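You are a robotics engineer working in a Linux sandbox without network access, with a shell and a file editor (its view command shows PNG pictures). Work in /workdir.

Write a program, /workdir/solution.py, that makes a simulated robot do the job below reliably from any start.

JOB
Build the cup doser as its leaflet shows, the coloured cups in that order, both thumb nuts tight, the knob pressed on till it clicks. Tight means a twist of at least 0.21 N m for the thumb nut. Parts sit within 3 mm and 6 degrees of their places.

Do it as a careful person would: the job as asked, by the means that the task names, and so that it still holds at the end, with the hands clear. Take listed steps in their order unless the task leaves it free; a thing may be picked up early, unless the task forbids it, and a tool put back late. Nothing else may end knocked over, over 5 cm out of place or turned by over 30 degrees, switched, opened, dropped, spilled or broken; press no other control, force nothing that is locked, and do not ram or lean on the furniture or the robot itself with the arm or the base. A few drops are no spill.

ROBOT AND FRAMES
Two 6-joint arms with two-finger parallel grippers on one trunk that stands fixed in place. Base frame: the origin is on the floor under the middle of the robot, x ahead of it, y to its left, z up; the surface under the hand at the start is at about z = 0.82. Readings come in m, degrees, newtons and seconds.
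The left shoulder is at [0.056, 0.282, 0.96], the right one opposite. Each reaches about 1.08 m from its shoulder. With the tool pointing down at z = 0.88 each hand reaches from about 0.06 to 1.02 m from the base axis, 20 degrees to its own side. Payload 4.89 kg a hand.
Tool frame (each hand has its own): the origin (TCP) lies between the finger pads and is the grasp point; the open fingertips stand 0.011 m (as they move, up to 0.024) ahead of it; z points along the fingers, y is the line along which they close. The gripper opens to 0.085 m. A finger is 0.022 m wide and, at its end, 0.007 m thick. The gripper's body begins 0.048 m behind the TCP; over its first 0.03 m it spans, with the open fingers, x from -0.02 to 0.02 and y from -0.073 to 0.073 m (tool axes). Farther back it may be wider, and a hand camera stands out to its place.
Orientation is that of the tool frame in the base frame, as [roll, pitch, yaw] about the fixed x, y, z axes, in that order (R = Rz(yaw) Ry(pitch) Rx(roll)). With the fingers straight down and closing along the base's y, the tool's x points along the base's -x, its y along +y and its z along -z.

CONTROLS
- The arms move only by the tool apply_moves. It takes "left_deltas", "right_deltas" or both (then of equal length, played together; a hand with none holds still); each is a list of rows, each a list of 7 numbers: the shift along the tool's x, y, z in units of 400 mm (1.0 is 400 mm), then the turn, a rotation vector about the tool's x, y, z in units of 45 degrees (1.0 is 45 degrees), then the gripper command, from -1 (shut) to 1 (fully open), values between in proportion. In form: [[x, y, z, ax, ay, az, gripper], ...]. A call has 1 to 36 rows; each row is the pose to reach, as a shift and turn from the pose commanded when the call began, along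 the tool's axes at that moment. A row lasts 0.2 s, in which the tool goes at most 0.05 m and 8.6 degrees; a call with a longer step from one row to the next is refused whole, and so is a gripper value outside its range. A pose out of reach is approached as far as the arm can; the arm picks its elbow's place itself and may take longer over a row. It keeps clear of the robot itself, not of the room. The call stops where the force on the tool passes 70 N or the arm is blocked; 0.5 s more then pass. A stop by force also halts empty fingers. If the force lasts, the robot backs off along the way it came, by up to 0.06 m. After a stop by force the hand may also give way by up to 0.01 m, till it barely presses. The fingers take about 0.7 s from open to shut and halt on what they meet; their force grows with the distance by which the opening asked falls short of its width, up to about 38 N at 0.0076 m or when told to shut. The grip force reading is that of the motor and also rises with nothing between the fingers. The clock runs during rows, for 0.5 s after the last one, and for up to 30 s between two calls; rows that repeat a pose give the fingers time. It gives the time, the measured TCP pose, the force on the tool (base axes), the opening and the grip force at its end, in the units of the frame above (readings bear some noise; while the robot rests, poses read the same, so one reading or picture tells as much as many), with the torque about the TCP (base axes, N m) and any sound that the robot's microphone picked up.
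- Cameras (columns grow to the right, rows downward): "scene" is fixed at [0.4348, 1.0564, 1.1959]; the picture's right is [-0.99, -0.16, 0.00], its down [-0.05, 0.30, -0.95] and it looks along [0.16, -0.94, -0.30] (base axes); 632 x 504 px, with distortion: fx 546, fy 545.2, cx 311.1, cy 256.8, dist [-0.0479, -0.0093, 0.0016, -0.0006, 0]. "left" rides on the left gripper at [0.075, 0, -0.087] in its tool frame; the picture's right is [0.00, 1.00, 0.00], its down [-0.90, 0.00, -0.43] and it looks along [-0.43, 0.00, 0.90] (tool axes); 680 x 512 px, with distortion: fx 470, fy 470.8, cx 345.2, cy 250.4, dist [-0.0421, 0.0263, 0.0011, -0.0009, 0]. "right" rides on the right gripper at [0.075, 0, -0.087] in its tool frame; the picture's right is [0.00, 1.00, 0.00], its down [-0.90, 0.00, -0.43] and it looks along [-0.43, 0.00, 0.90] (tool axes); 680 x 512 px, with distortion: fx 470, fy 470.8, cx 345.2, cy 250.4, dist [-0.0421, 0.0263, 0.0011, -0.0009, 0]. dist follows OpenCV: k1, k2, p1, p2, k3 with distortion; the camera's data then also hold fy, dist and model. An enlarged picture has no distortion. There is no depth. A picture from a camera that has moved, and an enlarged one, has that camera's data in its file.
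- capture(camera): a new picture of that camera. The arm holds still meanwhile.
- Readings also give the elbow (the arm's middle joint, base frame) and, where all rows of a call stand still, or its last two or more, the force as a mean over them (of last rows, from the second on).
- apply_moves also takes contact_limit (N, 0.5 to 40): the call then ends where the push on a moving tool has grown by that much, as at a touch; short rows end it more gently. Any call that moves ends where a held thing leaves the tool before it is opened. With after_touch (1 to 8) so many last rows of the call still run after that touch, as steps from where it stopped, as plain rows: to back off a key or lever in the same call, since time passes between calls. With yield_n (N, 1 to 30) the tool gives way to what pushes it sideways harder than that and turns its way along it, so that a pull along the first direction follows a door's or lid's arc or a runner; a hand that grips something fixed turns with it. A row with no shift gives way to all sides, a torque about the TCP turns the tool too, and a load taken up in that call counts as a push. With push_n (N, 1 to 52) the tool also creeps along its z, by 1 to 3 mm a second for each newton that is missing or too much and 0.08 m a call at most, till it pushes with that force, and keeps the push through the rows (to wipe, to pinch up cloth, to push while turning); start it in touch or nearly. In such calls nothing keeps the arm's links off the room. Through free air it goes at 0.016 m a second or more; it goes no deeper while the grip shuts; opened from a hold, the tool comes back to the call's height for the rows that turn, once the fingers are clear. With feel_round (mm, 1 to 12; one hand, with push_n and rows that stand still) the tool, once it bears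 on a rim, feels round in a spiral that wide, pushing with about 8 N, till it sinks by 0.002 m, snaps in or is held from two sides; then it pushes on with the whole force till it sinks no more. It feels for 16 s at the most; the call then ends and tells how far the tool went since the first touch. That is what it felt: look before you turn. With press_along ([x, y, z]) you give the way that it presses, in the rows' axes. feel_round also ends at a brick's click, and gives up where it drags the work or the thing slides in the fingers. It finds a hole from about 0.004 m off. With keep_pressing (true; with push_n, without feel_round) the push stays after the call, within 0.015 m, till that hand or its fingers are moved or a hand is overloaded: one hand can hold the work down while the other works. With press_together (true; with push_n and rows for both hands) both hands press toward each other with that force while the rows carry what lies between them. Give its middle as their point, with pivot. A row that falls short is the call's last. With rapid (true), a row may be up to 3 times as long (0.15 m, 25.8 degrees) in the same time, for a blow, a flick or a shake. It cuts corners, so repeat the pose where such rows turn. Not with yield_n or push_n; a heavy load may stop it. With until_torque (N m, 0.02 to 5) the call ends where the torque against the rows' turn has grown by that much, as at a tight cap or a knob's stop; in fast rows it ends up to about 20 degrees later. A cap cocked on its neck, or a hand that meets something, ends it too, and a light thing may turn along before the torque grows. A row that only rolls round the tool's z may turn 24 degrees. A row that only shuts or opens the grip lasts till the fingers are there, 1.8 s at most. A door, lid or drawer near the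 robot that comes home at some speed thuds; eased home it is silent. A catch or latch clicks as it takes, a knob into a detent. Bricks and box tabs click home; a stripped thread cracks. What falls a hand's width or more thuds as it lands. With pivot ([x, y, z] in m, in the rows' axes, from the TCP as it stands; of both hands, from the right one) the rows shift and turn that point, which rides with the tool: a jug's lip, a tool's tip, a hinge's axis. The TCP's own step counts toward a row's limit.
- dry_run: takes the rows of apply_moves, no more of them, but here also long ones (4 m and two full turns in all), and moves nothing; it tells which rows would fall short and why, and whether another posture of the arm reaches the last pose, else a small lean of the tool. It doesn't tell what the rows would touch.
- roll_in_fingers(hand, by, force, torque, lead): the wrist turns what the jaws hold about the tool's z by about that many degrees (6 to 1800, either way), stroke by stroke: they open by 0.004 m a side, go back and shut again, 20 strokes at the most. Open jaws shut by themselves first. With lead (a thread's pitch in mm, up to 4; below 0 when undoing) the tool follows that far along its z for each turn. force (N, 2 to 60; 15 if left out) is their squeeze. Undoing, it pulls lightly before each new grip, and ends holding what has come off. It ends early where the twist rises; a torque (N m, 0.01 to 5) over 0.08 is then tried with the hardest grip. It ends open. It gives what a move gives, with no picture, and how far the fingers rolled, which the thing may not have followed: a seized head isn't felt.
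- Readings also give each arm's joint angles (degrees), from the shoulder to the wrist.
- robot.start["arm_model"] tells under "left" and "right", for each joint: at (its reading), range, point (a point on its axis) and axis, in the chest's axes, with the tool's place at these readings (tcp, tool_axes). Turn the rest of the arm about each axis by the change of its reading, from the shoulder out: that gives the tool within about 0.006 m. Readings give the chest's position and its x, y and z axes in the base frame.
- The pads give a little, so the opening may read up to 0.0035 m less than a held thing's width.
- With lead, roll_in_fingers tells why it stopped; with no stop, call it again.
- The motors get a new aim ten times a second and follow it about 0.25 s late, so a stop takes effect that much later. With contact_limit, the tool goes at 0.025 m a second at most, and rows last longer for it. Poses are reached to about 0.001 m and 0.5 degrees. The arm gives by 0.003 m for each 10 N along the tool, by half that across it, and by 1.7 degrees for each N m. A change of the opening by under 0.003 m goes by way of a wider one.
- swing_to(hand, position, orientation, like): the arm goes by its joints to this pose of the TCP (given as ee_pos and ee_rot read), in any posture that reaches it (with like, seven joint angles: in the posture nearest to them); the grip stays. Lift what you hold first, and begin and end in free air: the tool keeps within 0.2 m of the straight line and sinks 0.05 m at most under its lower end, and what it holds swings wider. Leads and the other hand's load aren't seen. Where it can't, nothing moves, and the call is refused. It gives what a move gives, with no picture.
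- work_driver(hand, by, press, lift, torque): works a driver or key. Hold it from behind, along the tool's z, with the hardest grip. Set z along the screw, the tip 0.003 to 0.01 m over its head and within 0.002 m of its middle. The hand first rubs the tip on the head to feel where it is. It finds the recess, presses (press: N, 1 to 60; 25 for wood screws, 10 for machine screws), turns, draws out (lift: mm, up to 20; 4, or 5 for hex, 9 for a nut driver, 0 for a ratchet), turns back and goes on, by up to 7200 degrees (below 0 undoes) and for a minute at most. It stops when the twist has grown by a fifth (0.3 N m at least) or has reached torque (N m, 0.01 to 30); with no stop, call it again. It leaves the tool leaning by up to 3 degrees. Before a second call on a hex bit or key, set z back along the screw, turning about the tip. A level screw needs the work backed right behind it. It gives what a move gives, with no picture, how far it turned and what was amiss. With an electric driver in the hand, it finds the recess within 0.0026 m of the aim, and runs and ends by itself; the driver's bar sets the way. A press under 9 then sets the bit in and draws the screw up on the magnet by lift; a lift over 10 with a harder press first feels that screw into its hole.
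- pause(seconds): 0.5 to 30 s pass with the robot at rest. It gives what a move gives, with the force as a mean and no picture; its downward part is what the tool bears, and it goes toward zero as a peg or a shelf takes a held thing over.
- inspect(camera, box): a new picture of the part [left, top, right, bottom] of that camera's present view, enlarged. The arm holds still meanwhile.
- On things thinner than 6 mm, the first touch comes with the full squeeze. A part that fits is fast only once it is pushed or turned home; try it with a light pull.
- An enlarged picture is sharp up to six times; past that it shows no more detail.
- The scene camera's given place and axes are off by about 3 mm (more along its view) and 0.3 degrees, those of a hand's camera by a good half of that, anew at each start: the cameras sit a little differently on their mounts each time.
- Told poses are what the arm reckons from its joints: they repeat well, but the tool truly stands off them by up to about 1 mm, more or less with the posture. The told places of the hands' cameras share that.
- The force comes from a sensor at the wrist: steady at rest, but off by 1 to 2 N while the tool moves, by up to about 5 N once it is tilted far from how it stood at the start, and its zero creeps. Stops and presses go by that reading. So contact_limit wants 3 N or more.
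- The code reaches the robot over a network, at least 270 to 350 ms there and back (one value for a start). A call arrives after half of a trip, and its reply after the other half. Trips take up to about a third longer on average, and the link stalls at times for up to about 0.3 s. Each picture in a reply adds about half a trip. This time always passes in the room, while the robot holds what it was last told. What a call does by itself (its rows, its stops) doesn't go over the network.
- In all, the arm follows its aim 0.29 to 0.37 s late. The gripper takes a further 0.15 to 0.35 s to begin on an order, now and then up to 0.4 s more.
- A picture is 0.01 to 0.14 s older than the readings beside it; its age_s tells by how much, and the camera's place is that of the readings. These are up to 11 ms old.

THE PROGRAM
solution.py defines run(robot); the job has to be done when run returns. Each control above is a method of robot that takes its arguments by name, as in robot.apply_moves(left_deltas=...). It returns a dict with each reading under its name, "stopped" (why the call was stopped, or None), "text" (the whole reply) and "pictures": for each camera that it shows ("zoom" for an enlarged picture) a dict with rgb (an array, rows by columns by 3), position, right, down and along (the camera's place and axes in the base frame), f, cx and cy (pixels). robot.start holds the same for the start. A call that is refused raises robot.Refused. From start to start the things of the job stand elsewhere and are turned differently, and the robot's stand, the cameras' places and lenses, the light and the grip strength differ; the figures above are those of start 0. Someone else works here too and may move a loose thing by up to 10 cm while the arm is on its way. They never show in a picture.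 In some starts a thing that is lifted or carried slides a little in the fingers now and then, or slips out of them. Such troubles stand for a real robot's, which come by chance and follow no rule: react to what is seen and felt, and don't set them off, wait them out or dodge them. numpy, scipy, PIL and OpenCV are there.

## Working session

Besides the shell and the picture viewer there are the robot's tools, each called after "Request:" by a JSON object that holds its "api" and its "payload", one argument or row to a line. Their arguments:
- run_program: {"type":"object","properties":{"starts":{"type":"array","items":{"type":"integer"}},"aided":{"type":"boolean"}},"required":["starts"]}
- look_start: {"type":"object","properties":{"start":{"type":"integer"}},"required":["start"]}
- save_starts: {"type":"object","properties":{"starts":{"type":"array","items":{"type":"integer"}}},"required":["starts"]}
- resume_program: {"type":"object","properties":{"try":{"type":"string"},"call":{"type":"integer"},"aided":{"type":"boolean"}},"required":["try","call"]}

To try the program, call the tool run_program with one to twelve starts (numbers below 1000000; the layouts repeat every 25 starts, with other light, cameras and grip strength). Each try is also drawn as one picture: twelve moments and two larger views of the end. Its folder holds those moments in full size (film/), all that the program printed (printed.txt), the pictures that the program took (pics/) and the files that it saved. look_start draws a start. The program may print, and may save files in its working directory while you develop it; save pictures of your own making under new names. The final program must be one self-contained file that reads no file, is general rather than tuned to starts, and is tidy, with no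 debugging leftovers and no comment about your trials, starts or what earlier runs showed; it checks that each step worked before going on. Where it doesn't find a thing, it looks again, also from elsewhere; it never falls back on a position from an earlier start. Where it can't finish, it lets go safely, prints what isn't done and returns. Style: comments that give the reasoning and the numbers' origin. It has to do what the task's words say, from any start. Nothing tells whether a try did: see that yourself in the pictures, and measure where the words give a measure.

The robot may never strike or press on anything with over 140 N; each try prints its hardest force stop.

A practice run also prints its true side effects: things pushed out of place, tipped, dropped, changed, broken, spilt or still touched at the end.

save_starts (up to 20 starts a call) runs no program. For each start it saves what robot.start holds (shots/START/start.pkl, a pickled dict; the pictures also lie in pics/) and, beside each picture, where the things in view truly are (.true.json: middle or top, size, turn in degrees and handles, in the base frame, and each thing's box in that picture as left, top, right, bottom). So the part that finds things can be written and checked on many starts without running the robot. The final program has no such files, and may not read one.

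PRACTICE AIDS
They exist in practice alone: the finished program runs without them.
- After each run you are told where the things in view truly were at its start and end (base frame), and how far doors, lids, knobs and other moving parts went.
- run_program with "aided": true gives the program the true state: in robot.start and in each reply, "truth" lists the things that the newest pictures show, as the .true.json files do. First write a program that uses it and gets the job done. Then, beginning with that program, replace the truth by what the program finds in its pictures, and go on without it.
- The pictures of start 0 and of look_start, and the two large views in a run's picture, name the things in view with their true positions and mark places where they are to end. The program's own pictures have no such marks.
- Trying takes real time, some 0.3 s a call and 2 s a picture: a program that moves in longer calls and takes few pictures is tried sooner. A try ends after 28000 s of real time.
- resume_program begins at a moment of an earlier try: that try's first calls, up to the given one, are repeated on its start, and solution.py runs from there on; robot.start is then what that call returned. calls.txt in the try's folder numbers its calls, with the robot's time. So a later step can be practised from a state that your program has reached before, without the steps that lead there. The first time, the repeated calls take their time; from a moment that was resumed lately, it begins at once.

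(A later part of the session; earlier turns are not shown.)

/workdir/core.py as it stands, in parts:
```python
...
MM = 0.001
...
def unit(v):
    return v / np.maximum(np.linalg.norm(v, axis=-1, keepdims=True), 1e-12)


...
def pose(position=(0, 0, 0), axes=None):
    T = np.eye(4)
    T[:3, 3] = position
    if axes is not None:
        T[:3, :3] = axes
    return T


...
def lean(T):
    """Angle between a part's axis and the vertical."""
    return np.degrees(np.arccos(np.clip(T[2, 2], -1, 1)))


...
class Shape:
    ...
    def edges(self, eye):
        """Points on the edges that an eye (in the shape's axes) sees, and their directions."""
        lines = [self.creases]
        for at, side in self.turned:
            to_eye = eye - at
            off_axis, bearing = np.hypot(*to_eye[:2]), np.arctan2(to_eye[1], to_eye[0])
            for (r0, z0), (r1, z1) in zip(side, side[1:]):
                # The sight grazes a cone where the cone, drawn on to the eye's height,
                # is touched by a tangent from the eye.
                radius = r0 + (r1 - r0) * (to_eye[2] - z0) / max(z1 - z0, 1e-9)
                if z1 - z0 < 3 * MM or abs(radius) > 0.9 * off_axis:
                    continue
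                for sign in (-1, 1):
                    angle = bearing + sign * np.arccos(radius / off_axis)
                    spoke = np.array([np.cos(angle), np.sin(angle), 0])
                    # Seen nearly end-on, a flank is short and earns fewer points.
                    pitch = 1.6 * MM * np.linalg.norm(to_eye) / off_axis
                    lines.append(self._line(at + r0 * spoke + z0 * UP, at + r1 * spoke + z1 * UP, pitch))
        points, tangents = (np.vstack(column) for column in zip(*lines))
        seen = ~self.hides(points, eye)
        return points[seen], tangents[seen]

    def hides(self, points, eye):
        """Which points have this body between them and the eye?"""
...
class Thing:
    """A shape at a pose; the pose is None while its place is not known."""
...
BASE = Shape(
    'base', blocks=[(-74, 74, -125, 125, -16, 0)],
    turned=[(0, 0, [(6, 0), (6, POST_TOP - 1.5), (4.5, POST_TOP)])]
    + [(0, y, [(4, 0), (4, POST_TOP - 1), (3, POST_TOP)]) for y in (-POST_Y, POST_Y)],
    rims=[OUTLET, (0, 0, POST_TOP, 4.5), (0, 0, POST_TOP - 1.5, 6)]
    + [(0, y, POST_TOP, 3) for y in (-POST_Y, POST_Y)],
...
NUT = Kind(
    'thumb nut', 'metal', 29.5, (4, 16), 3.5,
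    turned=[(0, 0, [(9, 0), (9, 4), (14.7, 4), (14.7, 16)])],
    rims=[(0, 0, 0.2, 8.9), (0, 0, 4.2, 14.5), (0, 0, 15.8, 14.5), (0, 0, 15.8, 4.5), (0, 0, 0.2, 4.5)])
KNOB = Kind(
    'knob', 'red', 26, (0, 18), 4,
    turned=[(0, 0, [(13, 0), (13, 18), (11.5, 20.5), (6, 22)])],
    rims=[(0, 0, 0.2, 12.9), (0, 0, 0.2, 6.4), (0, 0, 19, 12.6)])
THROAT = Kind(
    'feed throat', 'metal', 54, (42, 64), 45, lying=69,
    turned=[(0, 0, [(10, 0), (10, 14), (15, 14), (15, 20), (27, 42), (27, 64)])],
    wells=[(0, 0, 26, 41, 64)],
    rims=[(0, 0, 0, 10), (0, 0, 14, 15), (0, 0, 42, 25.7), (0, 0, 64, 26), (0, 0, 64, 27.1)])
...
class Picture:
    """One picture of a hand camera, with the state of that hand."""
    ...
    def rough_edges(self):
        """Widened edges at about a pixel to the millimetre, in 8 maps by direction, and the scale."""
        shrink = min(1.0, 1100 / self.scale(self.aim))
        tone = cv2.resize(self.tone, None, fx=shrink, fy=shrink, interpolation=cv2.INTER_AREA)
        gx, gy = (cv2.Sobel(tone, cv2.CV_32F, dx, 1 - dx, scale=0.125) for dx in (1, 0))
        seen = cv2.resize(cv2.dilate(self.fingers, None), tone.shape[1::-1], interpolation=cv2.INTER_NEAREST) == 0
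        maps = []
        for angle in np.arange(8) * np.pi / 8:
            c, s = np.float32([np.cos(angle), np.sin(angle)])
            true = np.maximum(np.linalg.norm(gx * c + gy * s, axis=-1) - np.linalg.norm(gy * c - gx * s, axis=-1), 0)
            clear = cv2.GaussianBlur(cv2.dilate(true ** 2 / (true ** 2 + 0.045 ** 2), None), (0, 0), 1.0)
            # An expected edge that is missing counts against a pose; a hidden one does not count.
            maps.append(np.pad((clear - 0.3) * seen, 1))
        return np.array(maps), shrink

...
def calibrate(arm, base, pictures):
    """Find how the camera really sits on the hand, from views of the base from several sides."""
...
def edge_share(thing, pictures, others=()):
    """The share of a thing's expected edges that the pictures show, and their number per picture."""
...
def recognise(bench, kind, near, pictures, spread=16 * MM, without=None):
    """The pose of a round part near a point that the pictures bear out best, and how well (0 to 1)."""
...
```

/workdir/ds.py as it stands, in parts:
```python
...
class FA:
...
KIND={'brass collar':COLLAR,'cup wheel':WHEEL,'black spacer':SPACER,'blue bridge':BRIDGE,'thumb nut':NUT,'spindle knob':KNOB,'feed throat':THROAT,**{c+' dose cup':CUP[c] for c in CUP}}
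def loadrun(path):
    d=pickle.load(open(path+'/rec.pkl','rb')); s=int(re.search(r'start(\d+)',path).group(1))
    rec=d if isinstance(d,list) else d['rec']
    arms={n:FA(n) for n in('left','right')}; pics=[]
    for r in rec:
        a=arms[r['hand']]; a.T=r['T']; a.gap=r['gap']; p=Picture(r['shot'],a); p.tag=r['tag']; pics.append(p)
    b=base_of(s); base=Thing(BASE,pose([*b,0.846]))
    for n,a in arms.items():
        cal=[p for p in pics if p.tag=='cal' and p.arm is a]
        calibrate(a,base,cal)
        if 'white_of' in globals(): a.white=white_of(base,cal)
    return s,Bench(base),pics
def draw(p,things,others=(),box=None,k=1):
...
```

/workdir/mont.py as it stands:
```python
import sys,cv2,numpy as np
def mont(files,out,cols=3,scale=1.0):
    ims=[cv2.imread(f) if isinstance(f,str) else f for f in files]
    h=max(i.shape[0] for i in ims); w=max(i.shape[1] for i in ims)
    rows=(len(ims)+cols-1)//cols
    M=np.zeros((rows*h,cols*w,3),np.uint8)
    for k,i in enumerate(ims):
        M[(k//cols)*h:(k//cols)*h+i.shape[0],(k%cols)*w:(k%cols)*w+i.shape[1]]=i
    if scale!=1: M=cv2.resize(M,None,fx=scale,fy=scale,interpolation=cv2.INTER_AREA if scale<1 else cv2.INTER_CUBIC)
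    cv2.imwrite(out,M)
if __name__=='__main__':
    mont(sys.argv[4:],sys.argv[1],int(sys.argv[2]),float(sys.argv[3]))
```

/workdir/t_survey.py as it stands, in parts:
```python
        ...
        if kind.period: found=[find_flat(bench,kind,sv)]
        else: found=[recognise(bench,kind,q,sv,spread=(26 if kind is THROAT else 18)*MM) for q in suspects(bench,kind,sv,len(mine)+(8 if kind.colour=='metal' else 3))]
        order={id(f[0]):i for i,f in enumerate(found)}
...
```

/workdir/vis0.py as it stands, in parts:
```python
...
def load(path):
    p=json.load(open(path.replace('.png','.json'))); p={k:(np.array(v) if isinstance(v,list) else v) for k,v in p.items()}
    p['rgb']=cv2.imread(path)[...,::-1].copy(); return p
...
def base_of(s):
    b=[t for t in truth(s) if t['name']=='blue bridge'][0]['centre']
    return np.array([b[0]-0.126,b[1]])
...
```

View /workdir/v/m.png

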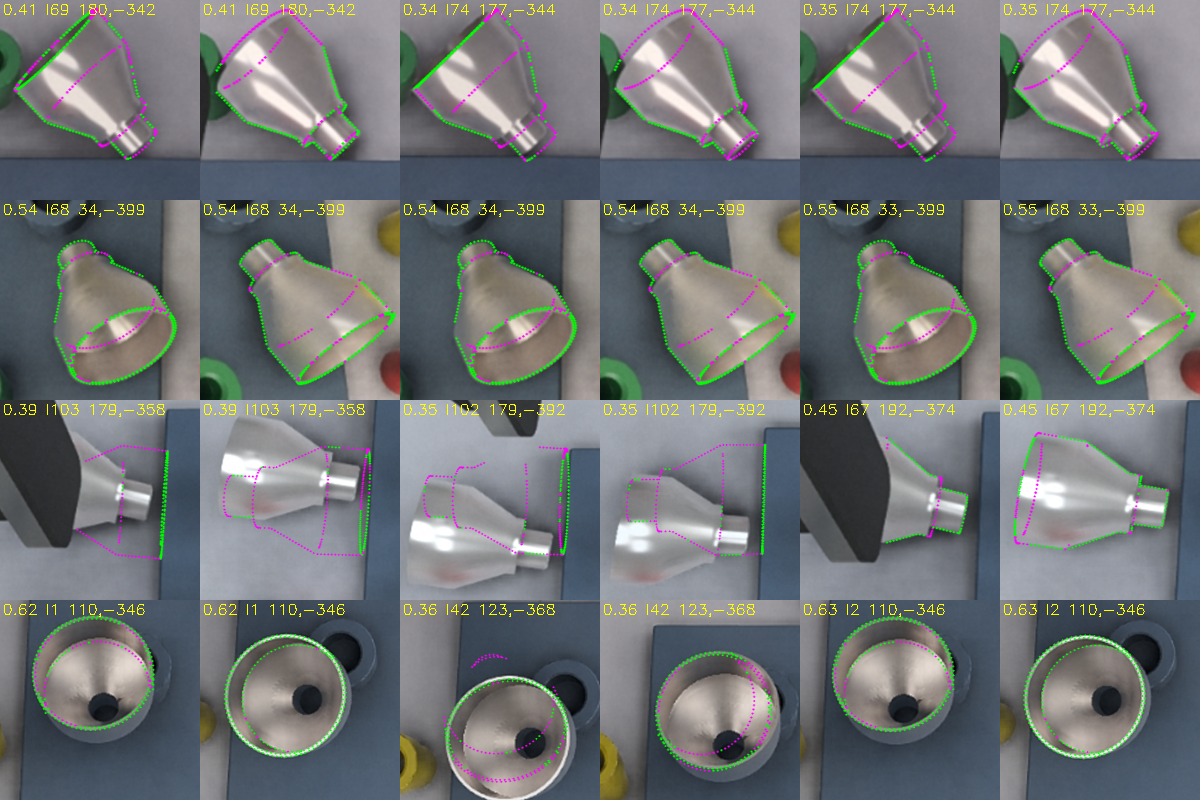

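```bash
cd /workdir && python3 - <<'E'
s=open('src/b_shapes.py').read()
s=s.replace('''        seen = ~self.hides(points, eye)
        return points[seen], tangents[seen]
''','''        seen = np.flatnonzero(~self.hides(points, eye))
        # A rim seen edge-on would pile its points on one line, so each small cell of the view keeps one.
        sight = unit(eye - self.middle)
        across = unit(np.cross(sight, [0.6, 0.8, 0.01]))
        rays = points[seen] - eye
        rays *= np.linalg.norm(eye - self.middle) / np.abs(rays @ sight)[:, None]
        cells = np.floor(rays @ across / (1.4 * MM)) + 1e4 * np.floor(rays @ np.cross(sight, across) / (1.4 * MM))
        seen = seen[np.unique(cells, return_index=True)[1]]
        return points[seen], tangents[seen]
''')
s=s.replace("wells=[(0, 0, 26, 41, 64)]","wells=[(0, 0, 25.75, 41.7, 64)]")
open('src/b_shapes.py','w').write(s)
s=open('src/c_vision.py').read()
s=s.replace("0.045 ** 2","0.028 ** 2")
open('src/c_vision.py','w').write(s)
s=open('t_survey.py').read()
s=s.replace("(26 if kind is THROAT","(32 if kind is THROAT").replace("(8 if kind.colour","(5 if kind.colour")
open('t_survey.py','w').write(s)
E
cat src/[a-f]_*.py > core.py
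(python3 t_survey.py runs/006_* > /tmp/a.txt &  python3 t_survey.py runs/007_* > /tmp/b.txt; wait); cat /tmp/a.txt /tmp/b.txt
```

```text
15 30s wheel 0.78:3#0 | bridge 0.67:1#0 | red 0.82:2#1 0.63:2#2 0.22:X#0 | yellow 0.78:1#0 0.71:1#1 0.02:X#2 | green 0.80:2#0 0.72:2#1 | knob 0.82:1#0 0.18:X#2 | collar 0.81:2#0 | spacer 0.72:1#0 0.70:1#1 0.19:X#2 | feed 0.69:1#0 0.21:X#1 | thumb 0.79:1#1 0.53:2#0 0.26:X#6
23 33s wheel 0.83:1#0 | bridge 0.50:1#0 | red 0.71:1#1 0.65:2#2 0.19:X#0 | yellow 0.60:1#0 0.39:2#1 | green 0.66:1#0 0.65:1#1 | knob 0.84:1#0 0.14:X#1 | collar 0.71:1#0 | spacer 0.69:1#0 0.63:2#2 0.16:X#1 | feed 0.59:2#0 0.17:X#5 | thumb 0.55:2#4 0.40:1#3 0.39:X#6
3 32s wheel 0.84:1#0 | bridge 0.67:0#0 | red 0.83:1#1 0.82:1#2 0.24:X#0 | yellow 0.89:1#1 0.73:1#0 | green 0.83:1#0 0.77:1#1 | knob 0.81:1#0 0.17:X#1 | collar 0.74:1#0 | spacer 0.78:2#0 0.74:1#2 0.12:X#1 | feed 0.42:9#3 0.18:X#5 | thumb 0.73:1#0 0.69:2#1 0.26:X#2
9 39s wheel 0.76:2#0 | bridge 0.77:2#0 | red 0.74:2#2 0.61:2#1 0.15:X#0 | yellow 0.74:2#1 0.69:2#0 0.01:X#2 | green 0.75:2#1 0.72:1#0 | knob 0.74:2#0 0.16:X#1 | collar 0.81:2#0 0.00:X#1 | spacer 0.62:1#0 0.61:2#2 0.13:X#1 | feed 0.53:1#1 0.19:X#3 | thumb 0.47:8#3 0.44:6(lean 27/0)#1 0.35:X#5
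29 39s wheel 0.87:2#0 | bridge 0.73:1#0 | red 0.83:2#1 0.78:2#2 0.35:X#0 | yellow 0.85:2#1 0.73:2#0 0.02:X#3 | green 0.75:2#1 0.72:1#0 | knob 0.68:2#0 0.12:X#1 | collar 0.81:2#0 | spacer 0.63:2#2 0.56:1#1 0.23:X#0 | feed 0.72:3#0 0.30:X#2 | thumb 0.77:1#2 0.69:2#4 0.24:X#6
33 33s wheel 0.88:3#0 | bridge 0.79:2#0 | red 0.85:0#2 0.85:1#1 0.34:X#0 | yellow 0.90:1#0 0.77:1#1 0.02:X#2 | green 0.81:1#1 0.72:1#0 | knob 0.72:3#0 0.10:X#1 | collar 0.78:2#0 | spacer 0.62:2#1 0.61:1#2 0.18:X#0 | feed 0.79:2#3 0.46:X#4 | thumb 0.85:1#0 0.72:1#2 0.31:X#5
46 41s wheel 0.85:3#0 | bridge 0.74:4#0 | red 0.81:2#2 0.75:1#1 0.22:X#0 | yellow 0.87:1#1 0.84:2#0 0.02:X#2 | green 0.79:2#0 0.78:2#1 | knob 0.70:3#0 0.09:X#1 | collar 0.71:2#0 0.04:X#2 | spacer 0.61:1#0 0.58:2#1 0.24:X#2 | feed 0.50:2#0 0.32:X#4 | thumb 0.80:2#4 0.76:2#3 0.37:X#6
47 48s wheel 0.92:2#0 | bridge 0.78:2#0 | red 0.83:2#1 0.59:1#2 0.15:X#0 | yellow 0.79:3#0 0.56:3#1 | green 0.83:2#1 0.80:2#0 | knob 0.66:2(lean 178/0)#0 0.11:X#1 | collar 0.75:2#1 | spacer 0.66:2#2 0.64:1#1 0.23:X#0 | feed 0.63:3#5 0.19:X#0 | thumb 0.81:2#1 0.78:2#2 0.19:X#4
```

```bash
cd /workdir && cat > t_close.py <<'E'
from ds import *
ims=[]
for path in sys.argv[2:]:
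    s,bench,pics=loadrun(path); groups={}
    for p in pics:
        if isinstance(p.tag,dict): groups.setdefault(tuple(p.tag['centre']),[]).append(p); p.aim=np.array(p.tag['centre'])
    out=[]
    for c,ps in groups.items():
        t=ps[0].tag; kind=KIND[t['name']]; t0=time.time()
        th,sc=recognise(bench,kind,np.array(c)+[0.003,-0.003,0],ps,spread=10*MM)
        out.append('%s %.2f e%s lean %d/%d %.1fs'%(kind.name[:6],sc,((th.middle-c)*1e3).round(1),lean(th.T),t['tilt'],time.time()-t0))
        if kind in (NUT,KNOB,THROAT) or t['tilt']>5:
            for p in ps: ims.append(cv2.resize(draw(p,[th],box=kind.size+0.005,k=1),(200,200)))
    print(s,'\n  '.join(out))
mont(ims,sys.argv[1],8)
E
(python3 t_close.py v/m1.png runs/007_start29 runs/007_start33 >/tmp/a.txt & python3 t_close.py v/m2.png runs/007_start46 runs/007_start47 >/tmp/b.txt; wait); cat /tmp/a.txt /tmp/b.txt;  python3 mont.py v/m.png 1 0.85 v/m1.png v/m2.png
```

```text
29 collar 0.93 e[-0.3  0.6  1.6] lean 1/0 0.2s
  knob 0.87 e[-0.4  0.6  1.9] lean 0/0 0.2s
  yellow 0.87 e[-1.  -0.1  0.9] lean 0/0 0.5s
  red cu 0.88 e[-1.1 -0.1  0.9] lean 0/0 0.5s
  yellow 0.85 e[-1.3  0.6  0.6] lean 179/180 0.2s
  red cu 0.88 e[-1.   0.   0.8] lean 0/0 0.2s
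  feed t 0.66 e[-0.8  0.   1.8] lean 0/0 0.3s
  thumb  0.36 e[-1.  -0.1  0.6] lean 1/0 0.4s
  thumb  0.79 e[-1.1  0.1  1.5] lean 0/0 0.2s
33 collar 0.89 e[0.4 0.4 2.6] lean 24/24 0.3s
  spacer 0.82 e[0.4 0.5 1.8] lean 89/90 0.1s
  knob 0.78 e[0.7 0.  2.8] lean 0/0 0.1s
  feed t 0.68 e[0.6 0.7 1.3] lean 0/0 0.3s
  thumb  0.82 e[0.6 0.7 0.4] lean 0/0 0.4s
  thumb  0.88 e[0.3 0.8 0.9] lean 1/0 0.2s
46 collar 0.91 e[-0.9  0.1  1.8] lean 31/31 0.3s
  spacer 0.81 e[-0.9  0.1  2.3] lean 0/0 0.3s
  knob 0.90 e[-0.8  0.2  2. ] lean 0/0 0.2s
  green  0.89 e[-0.3 -0.8  1.2] lean 0/0 0.2s
  green  0.87 e[-0.4 -0.7  1. ] lean 0/0 0.2s
  feed t 0.32 e[ 0.9 -2.2  1.1] lean 66/69 0.3s
  thumb  0.86 e[-0.1 -0.6  1.1] lean 1/0 0.4s
  thumb  0.87 e[-0.2 -0.7  1.3] lean 1/0 0.2s
47 collar 0.64 e[ 0.9 -0.7  2.9] lean 0/0 0.1s
  spacer 0.46 e[ 0.9 -0.6  0.8] lean 0/0 0.3s
  knob 0.65 e[ 1.  -0.9  0. ] lean 179/0 0.1s
  yellow 0.80 e[ 0.5  1.3 -1.1] lean 82/83 0.2s
  feed t 0.47 e[ 2.8  2.4 -1.7] lean 1/4 0.2s
  thumb  0.83 e[ 0.9  0.5 -0.3] lean 1/0 0.1s
  thumb  0.88 e[ 0.9  0.6 -0.7] lean 1/0 0.1s
```

View /workdir/v/m.png

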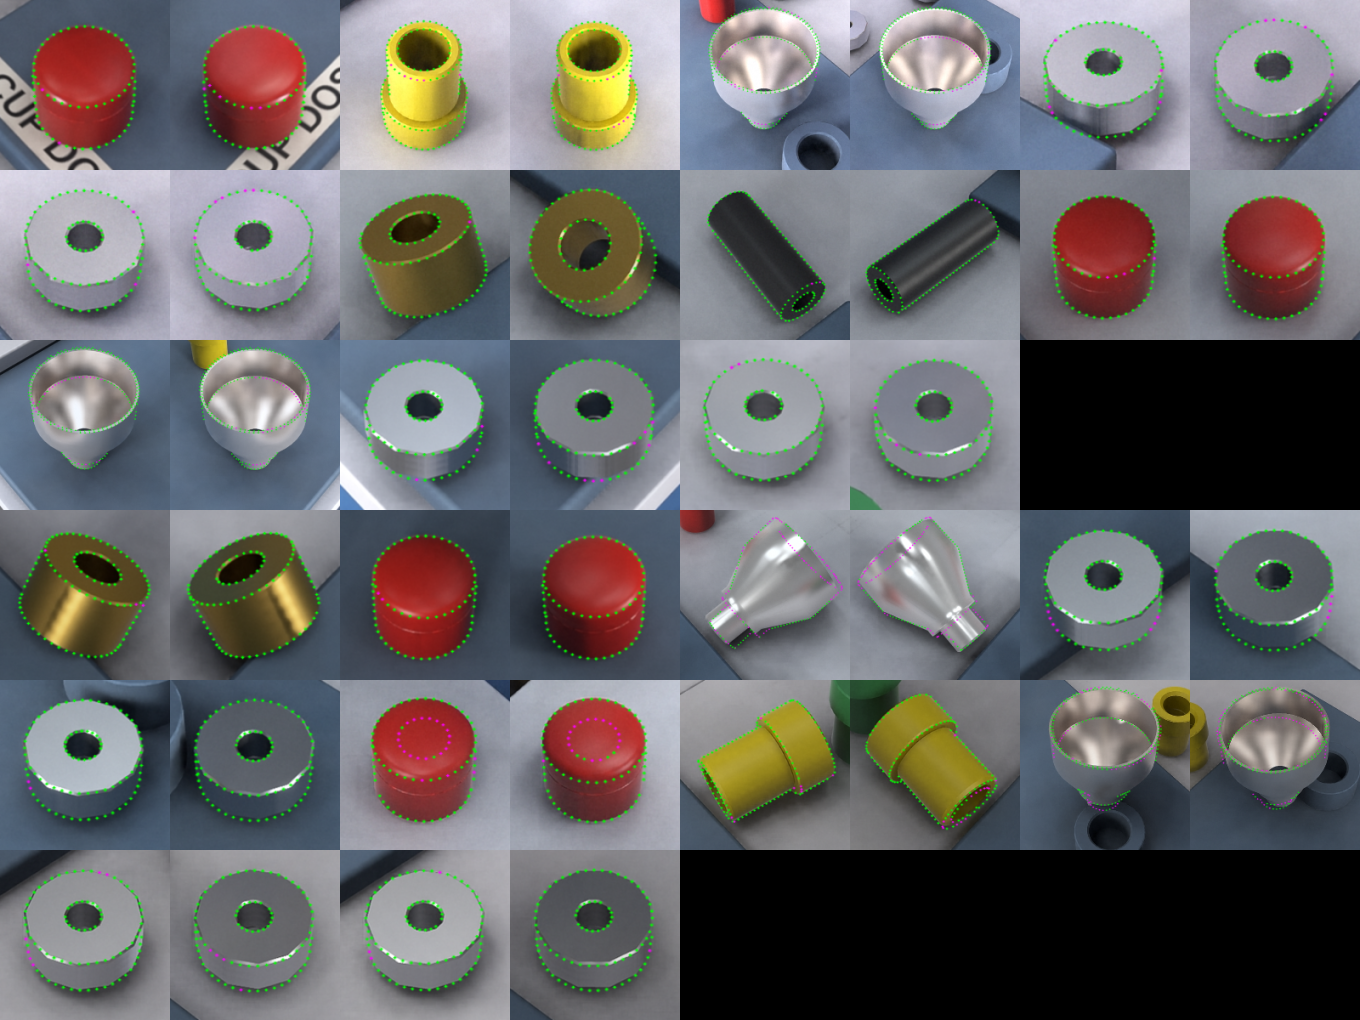

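```bash
cd /workdir && cat > t_v.py <<'E'
from ds import *
for path in sys.argv[1:]:
    d=pickle.load(open(path+'/rec.pkl','rb')); s=int(re.search(r'start(\d+)',path).group(1)); rec=d if isinstance(d,list) else d['rec']
    for n in('left','right'):
        a=FA(n); pics=[]
        for r in rec:
            if r['hand']==n and r['tag']=='cal': a.T=r['T']; a.gap=r['gap']; pics.append(Picture(r['shot'],a))
        b=base_of(s); base=Thing(BASE,pose([*b,0.846])); calibrate(a,base,pics)
        print(s,n,'base err',((base.T[:3,3]-[*b,0.846])*1e3).round(2),'mount',(a.mount[:3,3]*1e3).round(2),Rotation.from_matrix(a.mount[:3,:3]).as_rotvec(degrees=True).round(2),'share',[round(edge_share(base,[p])[0],2) for p in pics], 'f',pics[0].focal)
E
python3 t_v.py runs/007_* runs/006_*
```

```text
29 left base err [-0.68  0.55  1.38] mount [ 0.84  1.2  -2.52] [-0.11 -0.03  0.15] share [np.float64(0.71), np.float64(0.7), np.float64(0.64), np.float64(0.77)] f [470.  470.8]
29 right base err [-1.19 -0.17  1.01] mount [0.21 2.1  1.64] [-0.2   0.    0.07] share [np.float64(0.7), np.float64(0.74), np.float64(0.58), np.float64(0.7)] f [470.  470.8]
33 left base err [ 0.91 -0.37  2.28] mount [ 0.12  1.95 -0.8 ] [-0.11 -0.    0.13] share [np.float64(0.7), np.float64(0.72), np.float64(0.68), np.float64(0.73)] f [470.  470.8]
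33 right base err [0.2  0.56 0.4 ] mount [ 0.01  1.39 -2.66] [ 0.23  0.2  -0.07] share [np.float64(0.72), np.float64(0.76), np.float64(0.63), np.float64(0.75)] f [470.  470.8]
46 left base err [-1.3   0.21  1.75] mount [ 0.48  2.16 -3.75] [ 0.04 -0.02 -0.01] share [np.float64(0.69), np.float64(0.72), np.float64(0.69), np.float64(0.75)] f [470.  470.8]
46 right base err [-0.19 -0.92  0.7 ] mount [ 0.5   0.28 -0.25] [ 0.03 -0.03  0.01] share [np.float64(0.69), np.float64(0.74), np.float64(0.66), np.float64(0.74)] f [470.  470.8]
47 left base err [ 0.9  -1.16  1.97] mount [ 1.52 -0.17 -1.22] [0.06 0.   0.32] share [np.float64(0.74), np.float64(0.75), np.float64(0.69), np.float64(0.75)] f [470.  470.8]
47 right base err [ 0.94  0.38 -1.48] mount [0.81 1.26 1.94] [-0.18  0.12 -0.14] share [np.float64(0.74), np.float64(0.75), np.float64(0.71), np.float64(0.74)] f [470.  470.8]
15 left base err [-0.71  0.28  1.77] mount [1.12 0.86 1.75] [ 0.06  0.16 -0.12] share [np.float64(0.76), np.float64(0.75), np.float64(0.69), np.float64(0.74)] f [470.  470.8]
15 right base err [-0.54 -1.12  0.2 ] mount [-0.57  0.91 -0.14] [-0.13 -0.1   0.01] share [np.float64(0.72), np.float64(0.73), np.float64(0.66), np.float64(0.71)] f [470.  470.8]
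23 left base err [ 0.66 -0.66  0.96] mount [ 1.27  1.98 -1.52] [-0.11 -0.04  0.18] share [np.float64(0.76), np.float64(0.72), np.float64(0.69), np.float64(0.69)] f [470.  470.8]
23 right base err [-0.63  0.87 -0.3 ] mount [ 0.91 -0.17  0.86] [-0.18  0.06 -0.02] share [np.float64(0.7), np.float64(0.67), np.float64(0.63), np.float64(0.67)] f [470.  470.8]
3 left base err [0.06 0.64 0.91] mount [-0.83  1.78 -0.08] [ 0.18 -0.11  0.08] share [np.float64(0.79), np.float64(0.74), np.float64(0.7), np.float64(0.73)] f [470.  470.8]
3 right base err [-1.02  0.09 -0.3 ] mount [1.36 0.77 0.92] [ 0.08 -0.11 -0.33] share [np.float64(0.75), np.float64(0.74), np.float64(0.68), np.float64(0.73)] f [470.  470.8]
9 left base err [-0.23 -1.15  0.58] mount [-0.42 -0.24 -0.25] [-0.03  0.12 -0.06] share [np.float64(0.74), np.float64(0.73), np.float64(0.69), np.float64(0.72)] f [470.  470.8]
9 right base err [0.44 0.12 0.91] mount [-1.33  1.45 -0.22] [-0.08  0.29 -0.29] share [np.float64(0.67), np.float64(0.73), np.float64(0.65), np.float64(0.72)] f [470.  470.8]
```

```bash
cd /workdir && python3 - <<'E'
import pickle
d=pickle.load(open('shots/0/start.pkl','rb'))
print({k:v for k,v in d.items() if k not in('pictures','text','arm_model','truth')})
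print(d['arm_model']['left']['range'])
p=d['pictures']['left']; print({k:v for k,v in p.items() if k!='rgb'})
E
sed -n 1,12p runs/007_start47/calls.txt | cut -c1-200
```

```text
{'stopped': None, 'clock': 0.0, 'left_ee_pos': [0.5441, 0.2728, 1.1512], 'left_ee_rot': [179.9, 0.0, 180.0], 'left_ft_force': [0.0, 0.0, 0.0], 'left_ft_torque': [0.0, 0.0, 0.0], 'left_finger_gap': 0.0852, 'left_grasp_force': 0.1, 'left_joint angles': [1.6, -0.6, 0.0, 89.4, 88.9, 90.1, 1.6], 'left_elbow': [0.056, 0.4128, 1.3851], 'right_ee_pos': [0.5168, -0.2165, 1.094], 'right_ee_rot': [179.9, 0.0, -180.0], 'right_ft_force': [0.0, 0.0, 0.0], 'right_ft_torque': [0.0, 0.0, 0.0], 'right_finger_gap': 0.0852, 'right_grasp_force': 0.1, 'right_joint angles': [8.5, -0.9, 0.0, 98.1, 97.2, 89.9, 8.4], 'right_elbow': [0.052, -0.4138, 1.3851], 'chest position': [0.0002, 0.0001, 0.96], 'chest axes': [[1.0, -0.0002, 0.0], [0.0002, 1.0, 0.0], [0.0, 0.0, 1.0]]}
[[-170.0, 170.0], [-95.0, 112.0], [0.0, 0.0], [2.0, 164.0], [-66.0, 273.0], [-170.0, 170.0], [-175.0, 175.0]]
{'position': array([0.4698, 0.2728, 1.2394]), 'right': array([ 1.4e-03,  1.0e+00, -1.0e-04]), 'down': array([ 0.9022, -0.0012,  0.4313]), 'along': array([ 4.313e-01, -8.000e-04, -9.022e-01]), 'f': 470.0, 'cx': 345.2, 'cy': 250.4, 'fy': 470.8, 'dist': array([-0.0421,  0.0263,  0.0011, -0.0009,  0.    ]), 'model': 'radial', 'age_s': 0.022}
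1 3.1 s apply_moves
2 5.1 s apply_moves
3 5.5 s capture
4 9.6 s apply_moves
5 10.0 s capture
6 14.4 s apply_moves
7 14.7 s capture
8 19.1 s apply_moves
9 19.5 s capture
10 23.9 s apply_moves
11 24.3 s capture
12 27.1 s apply_moves
```

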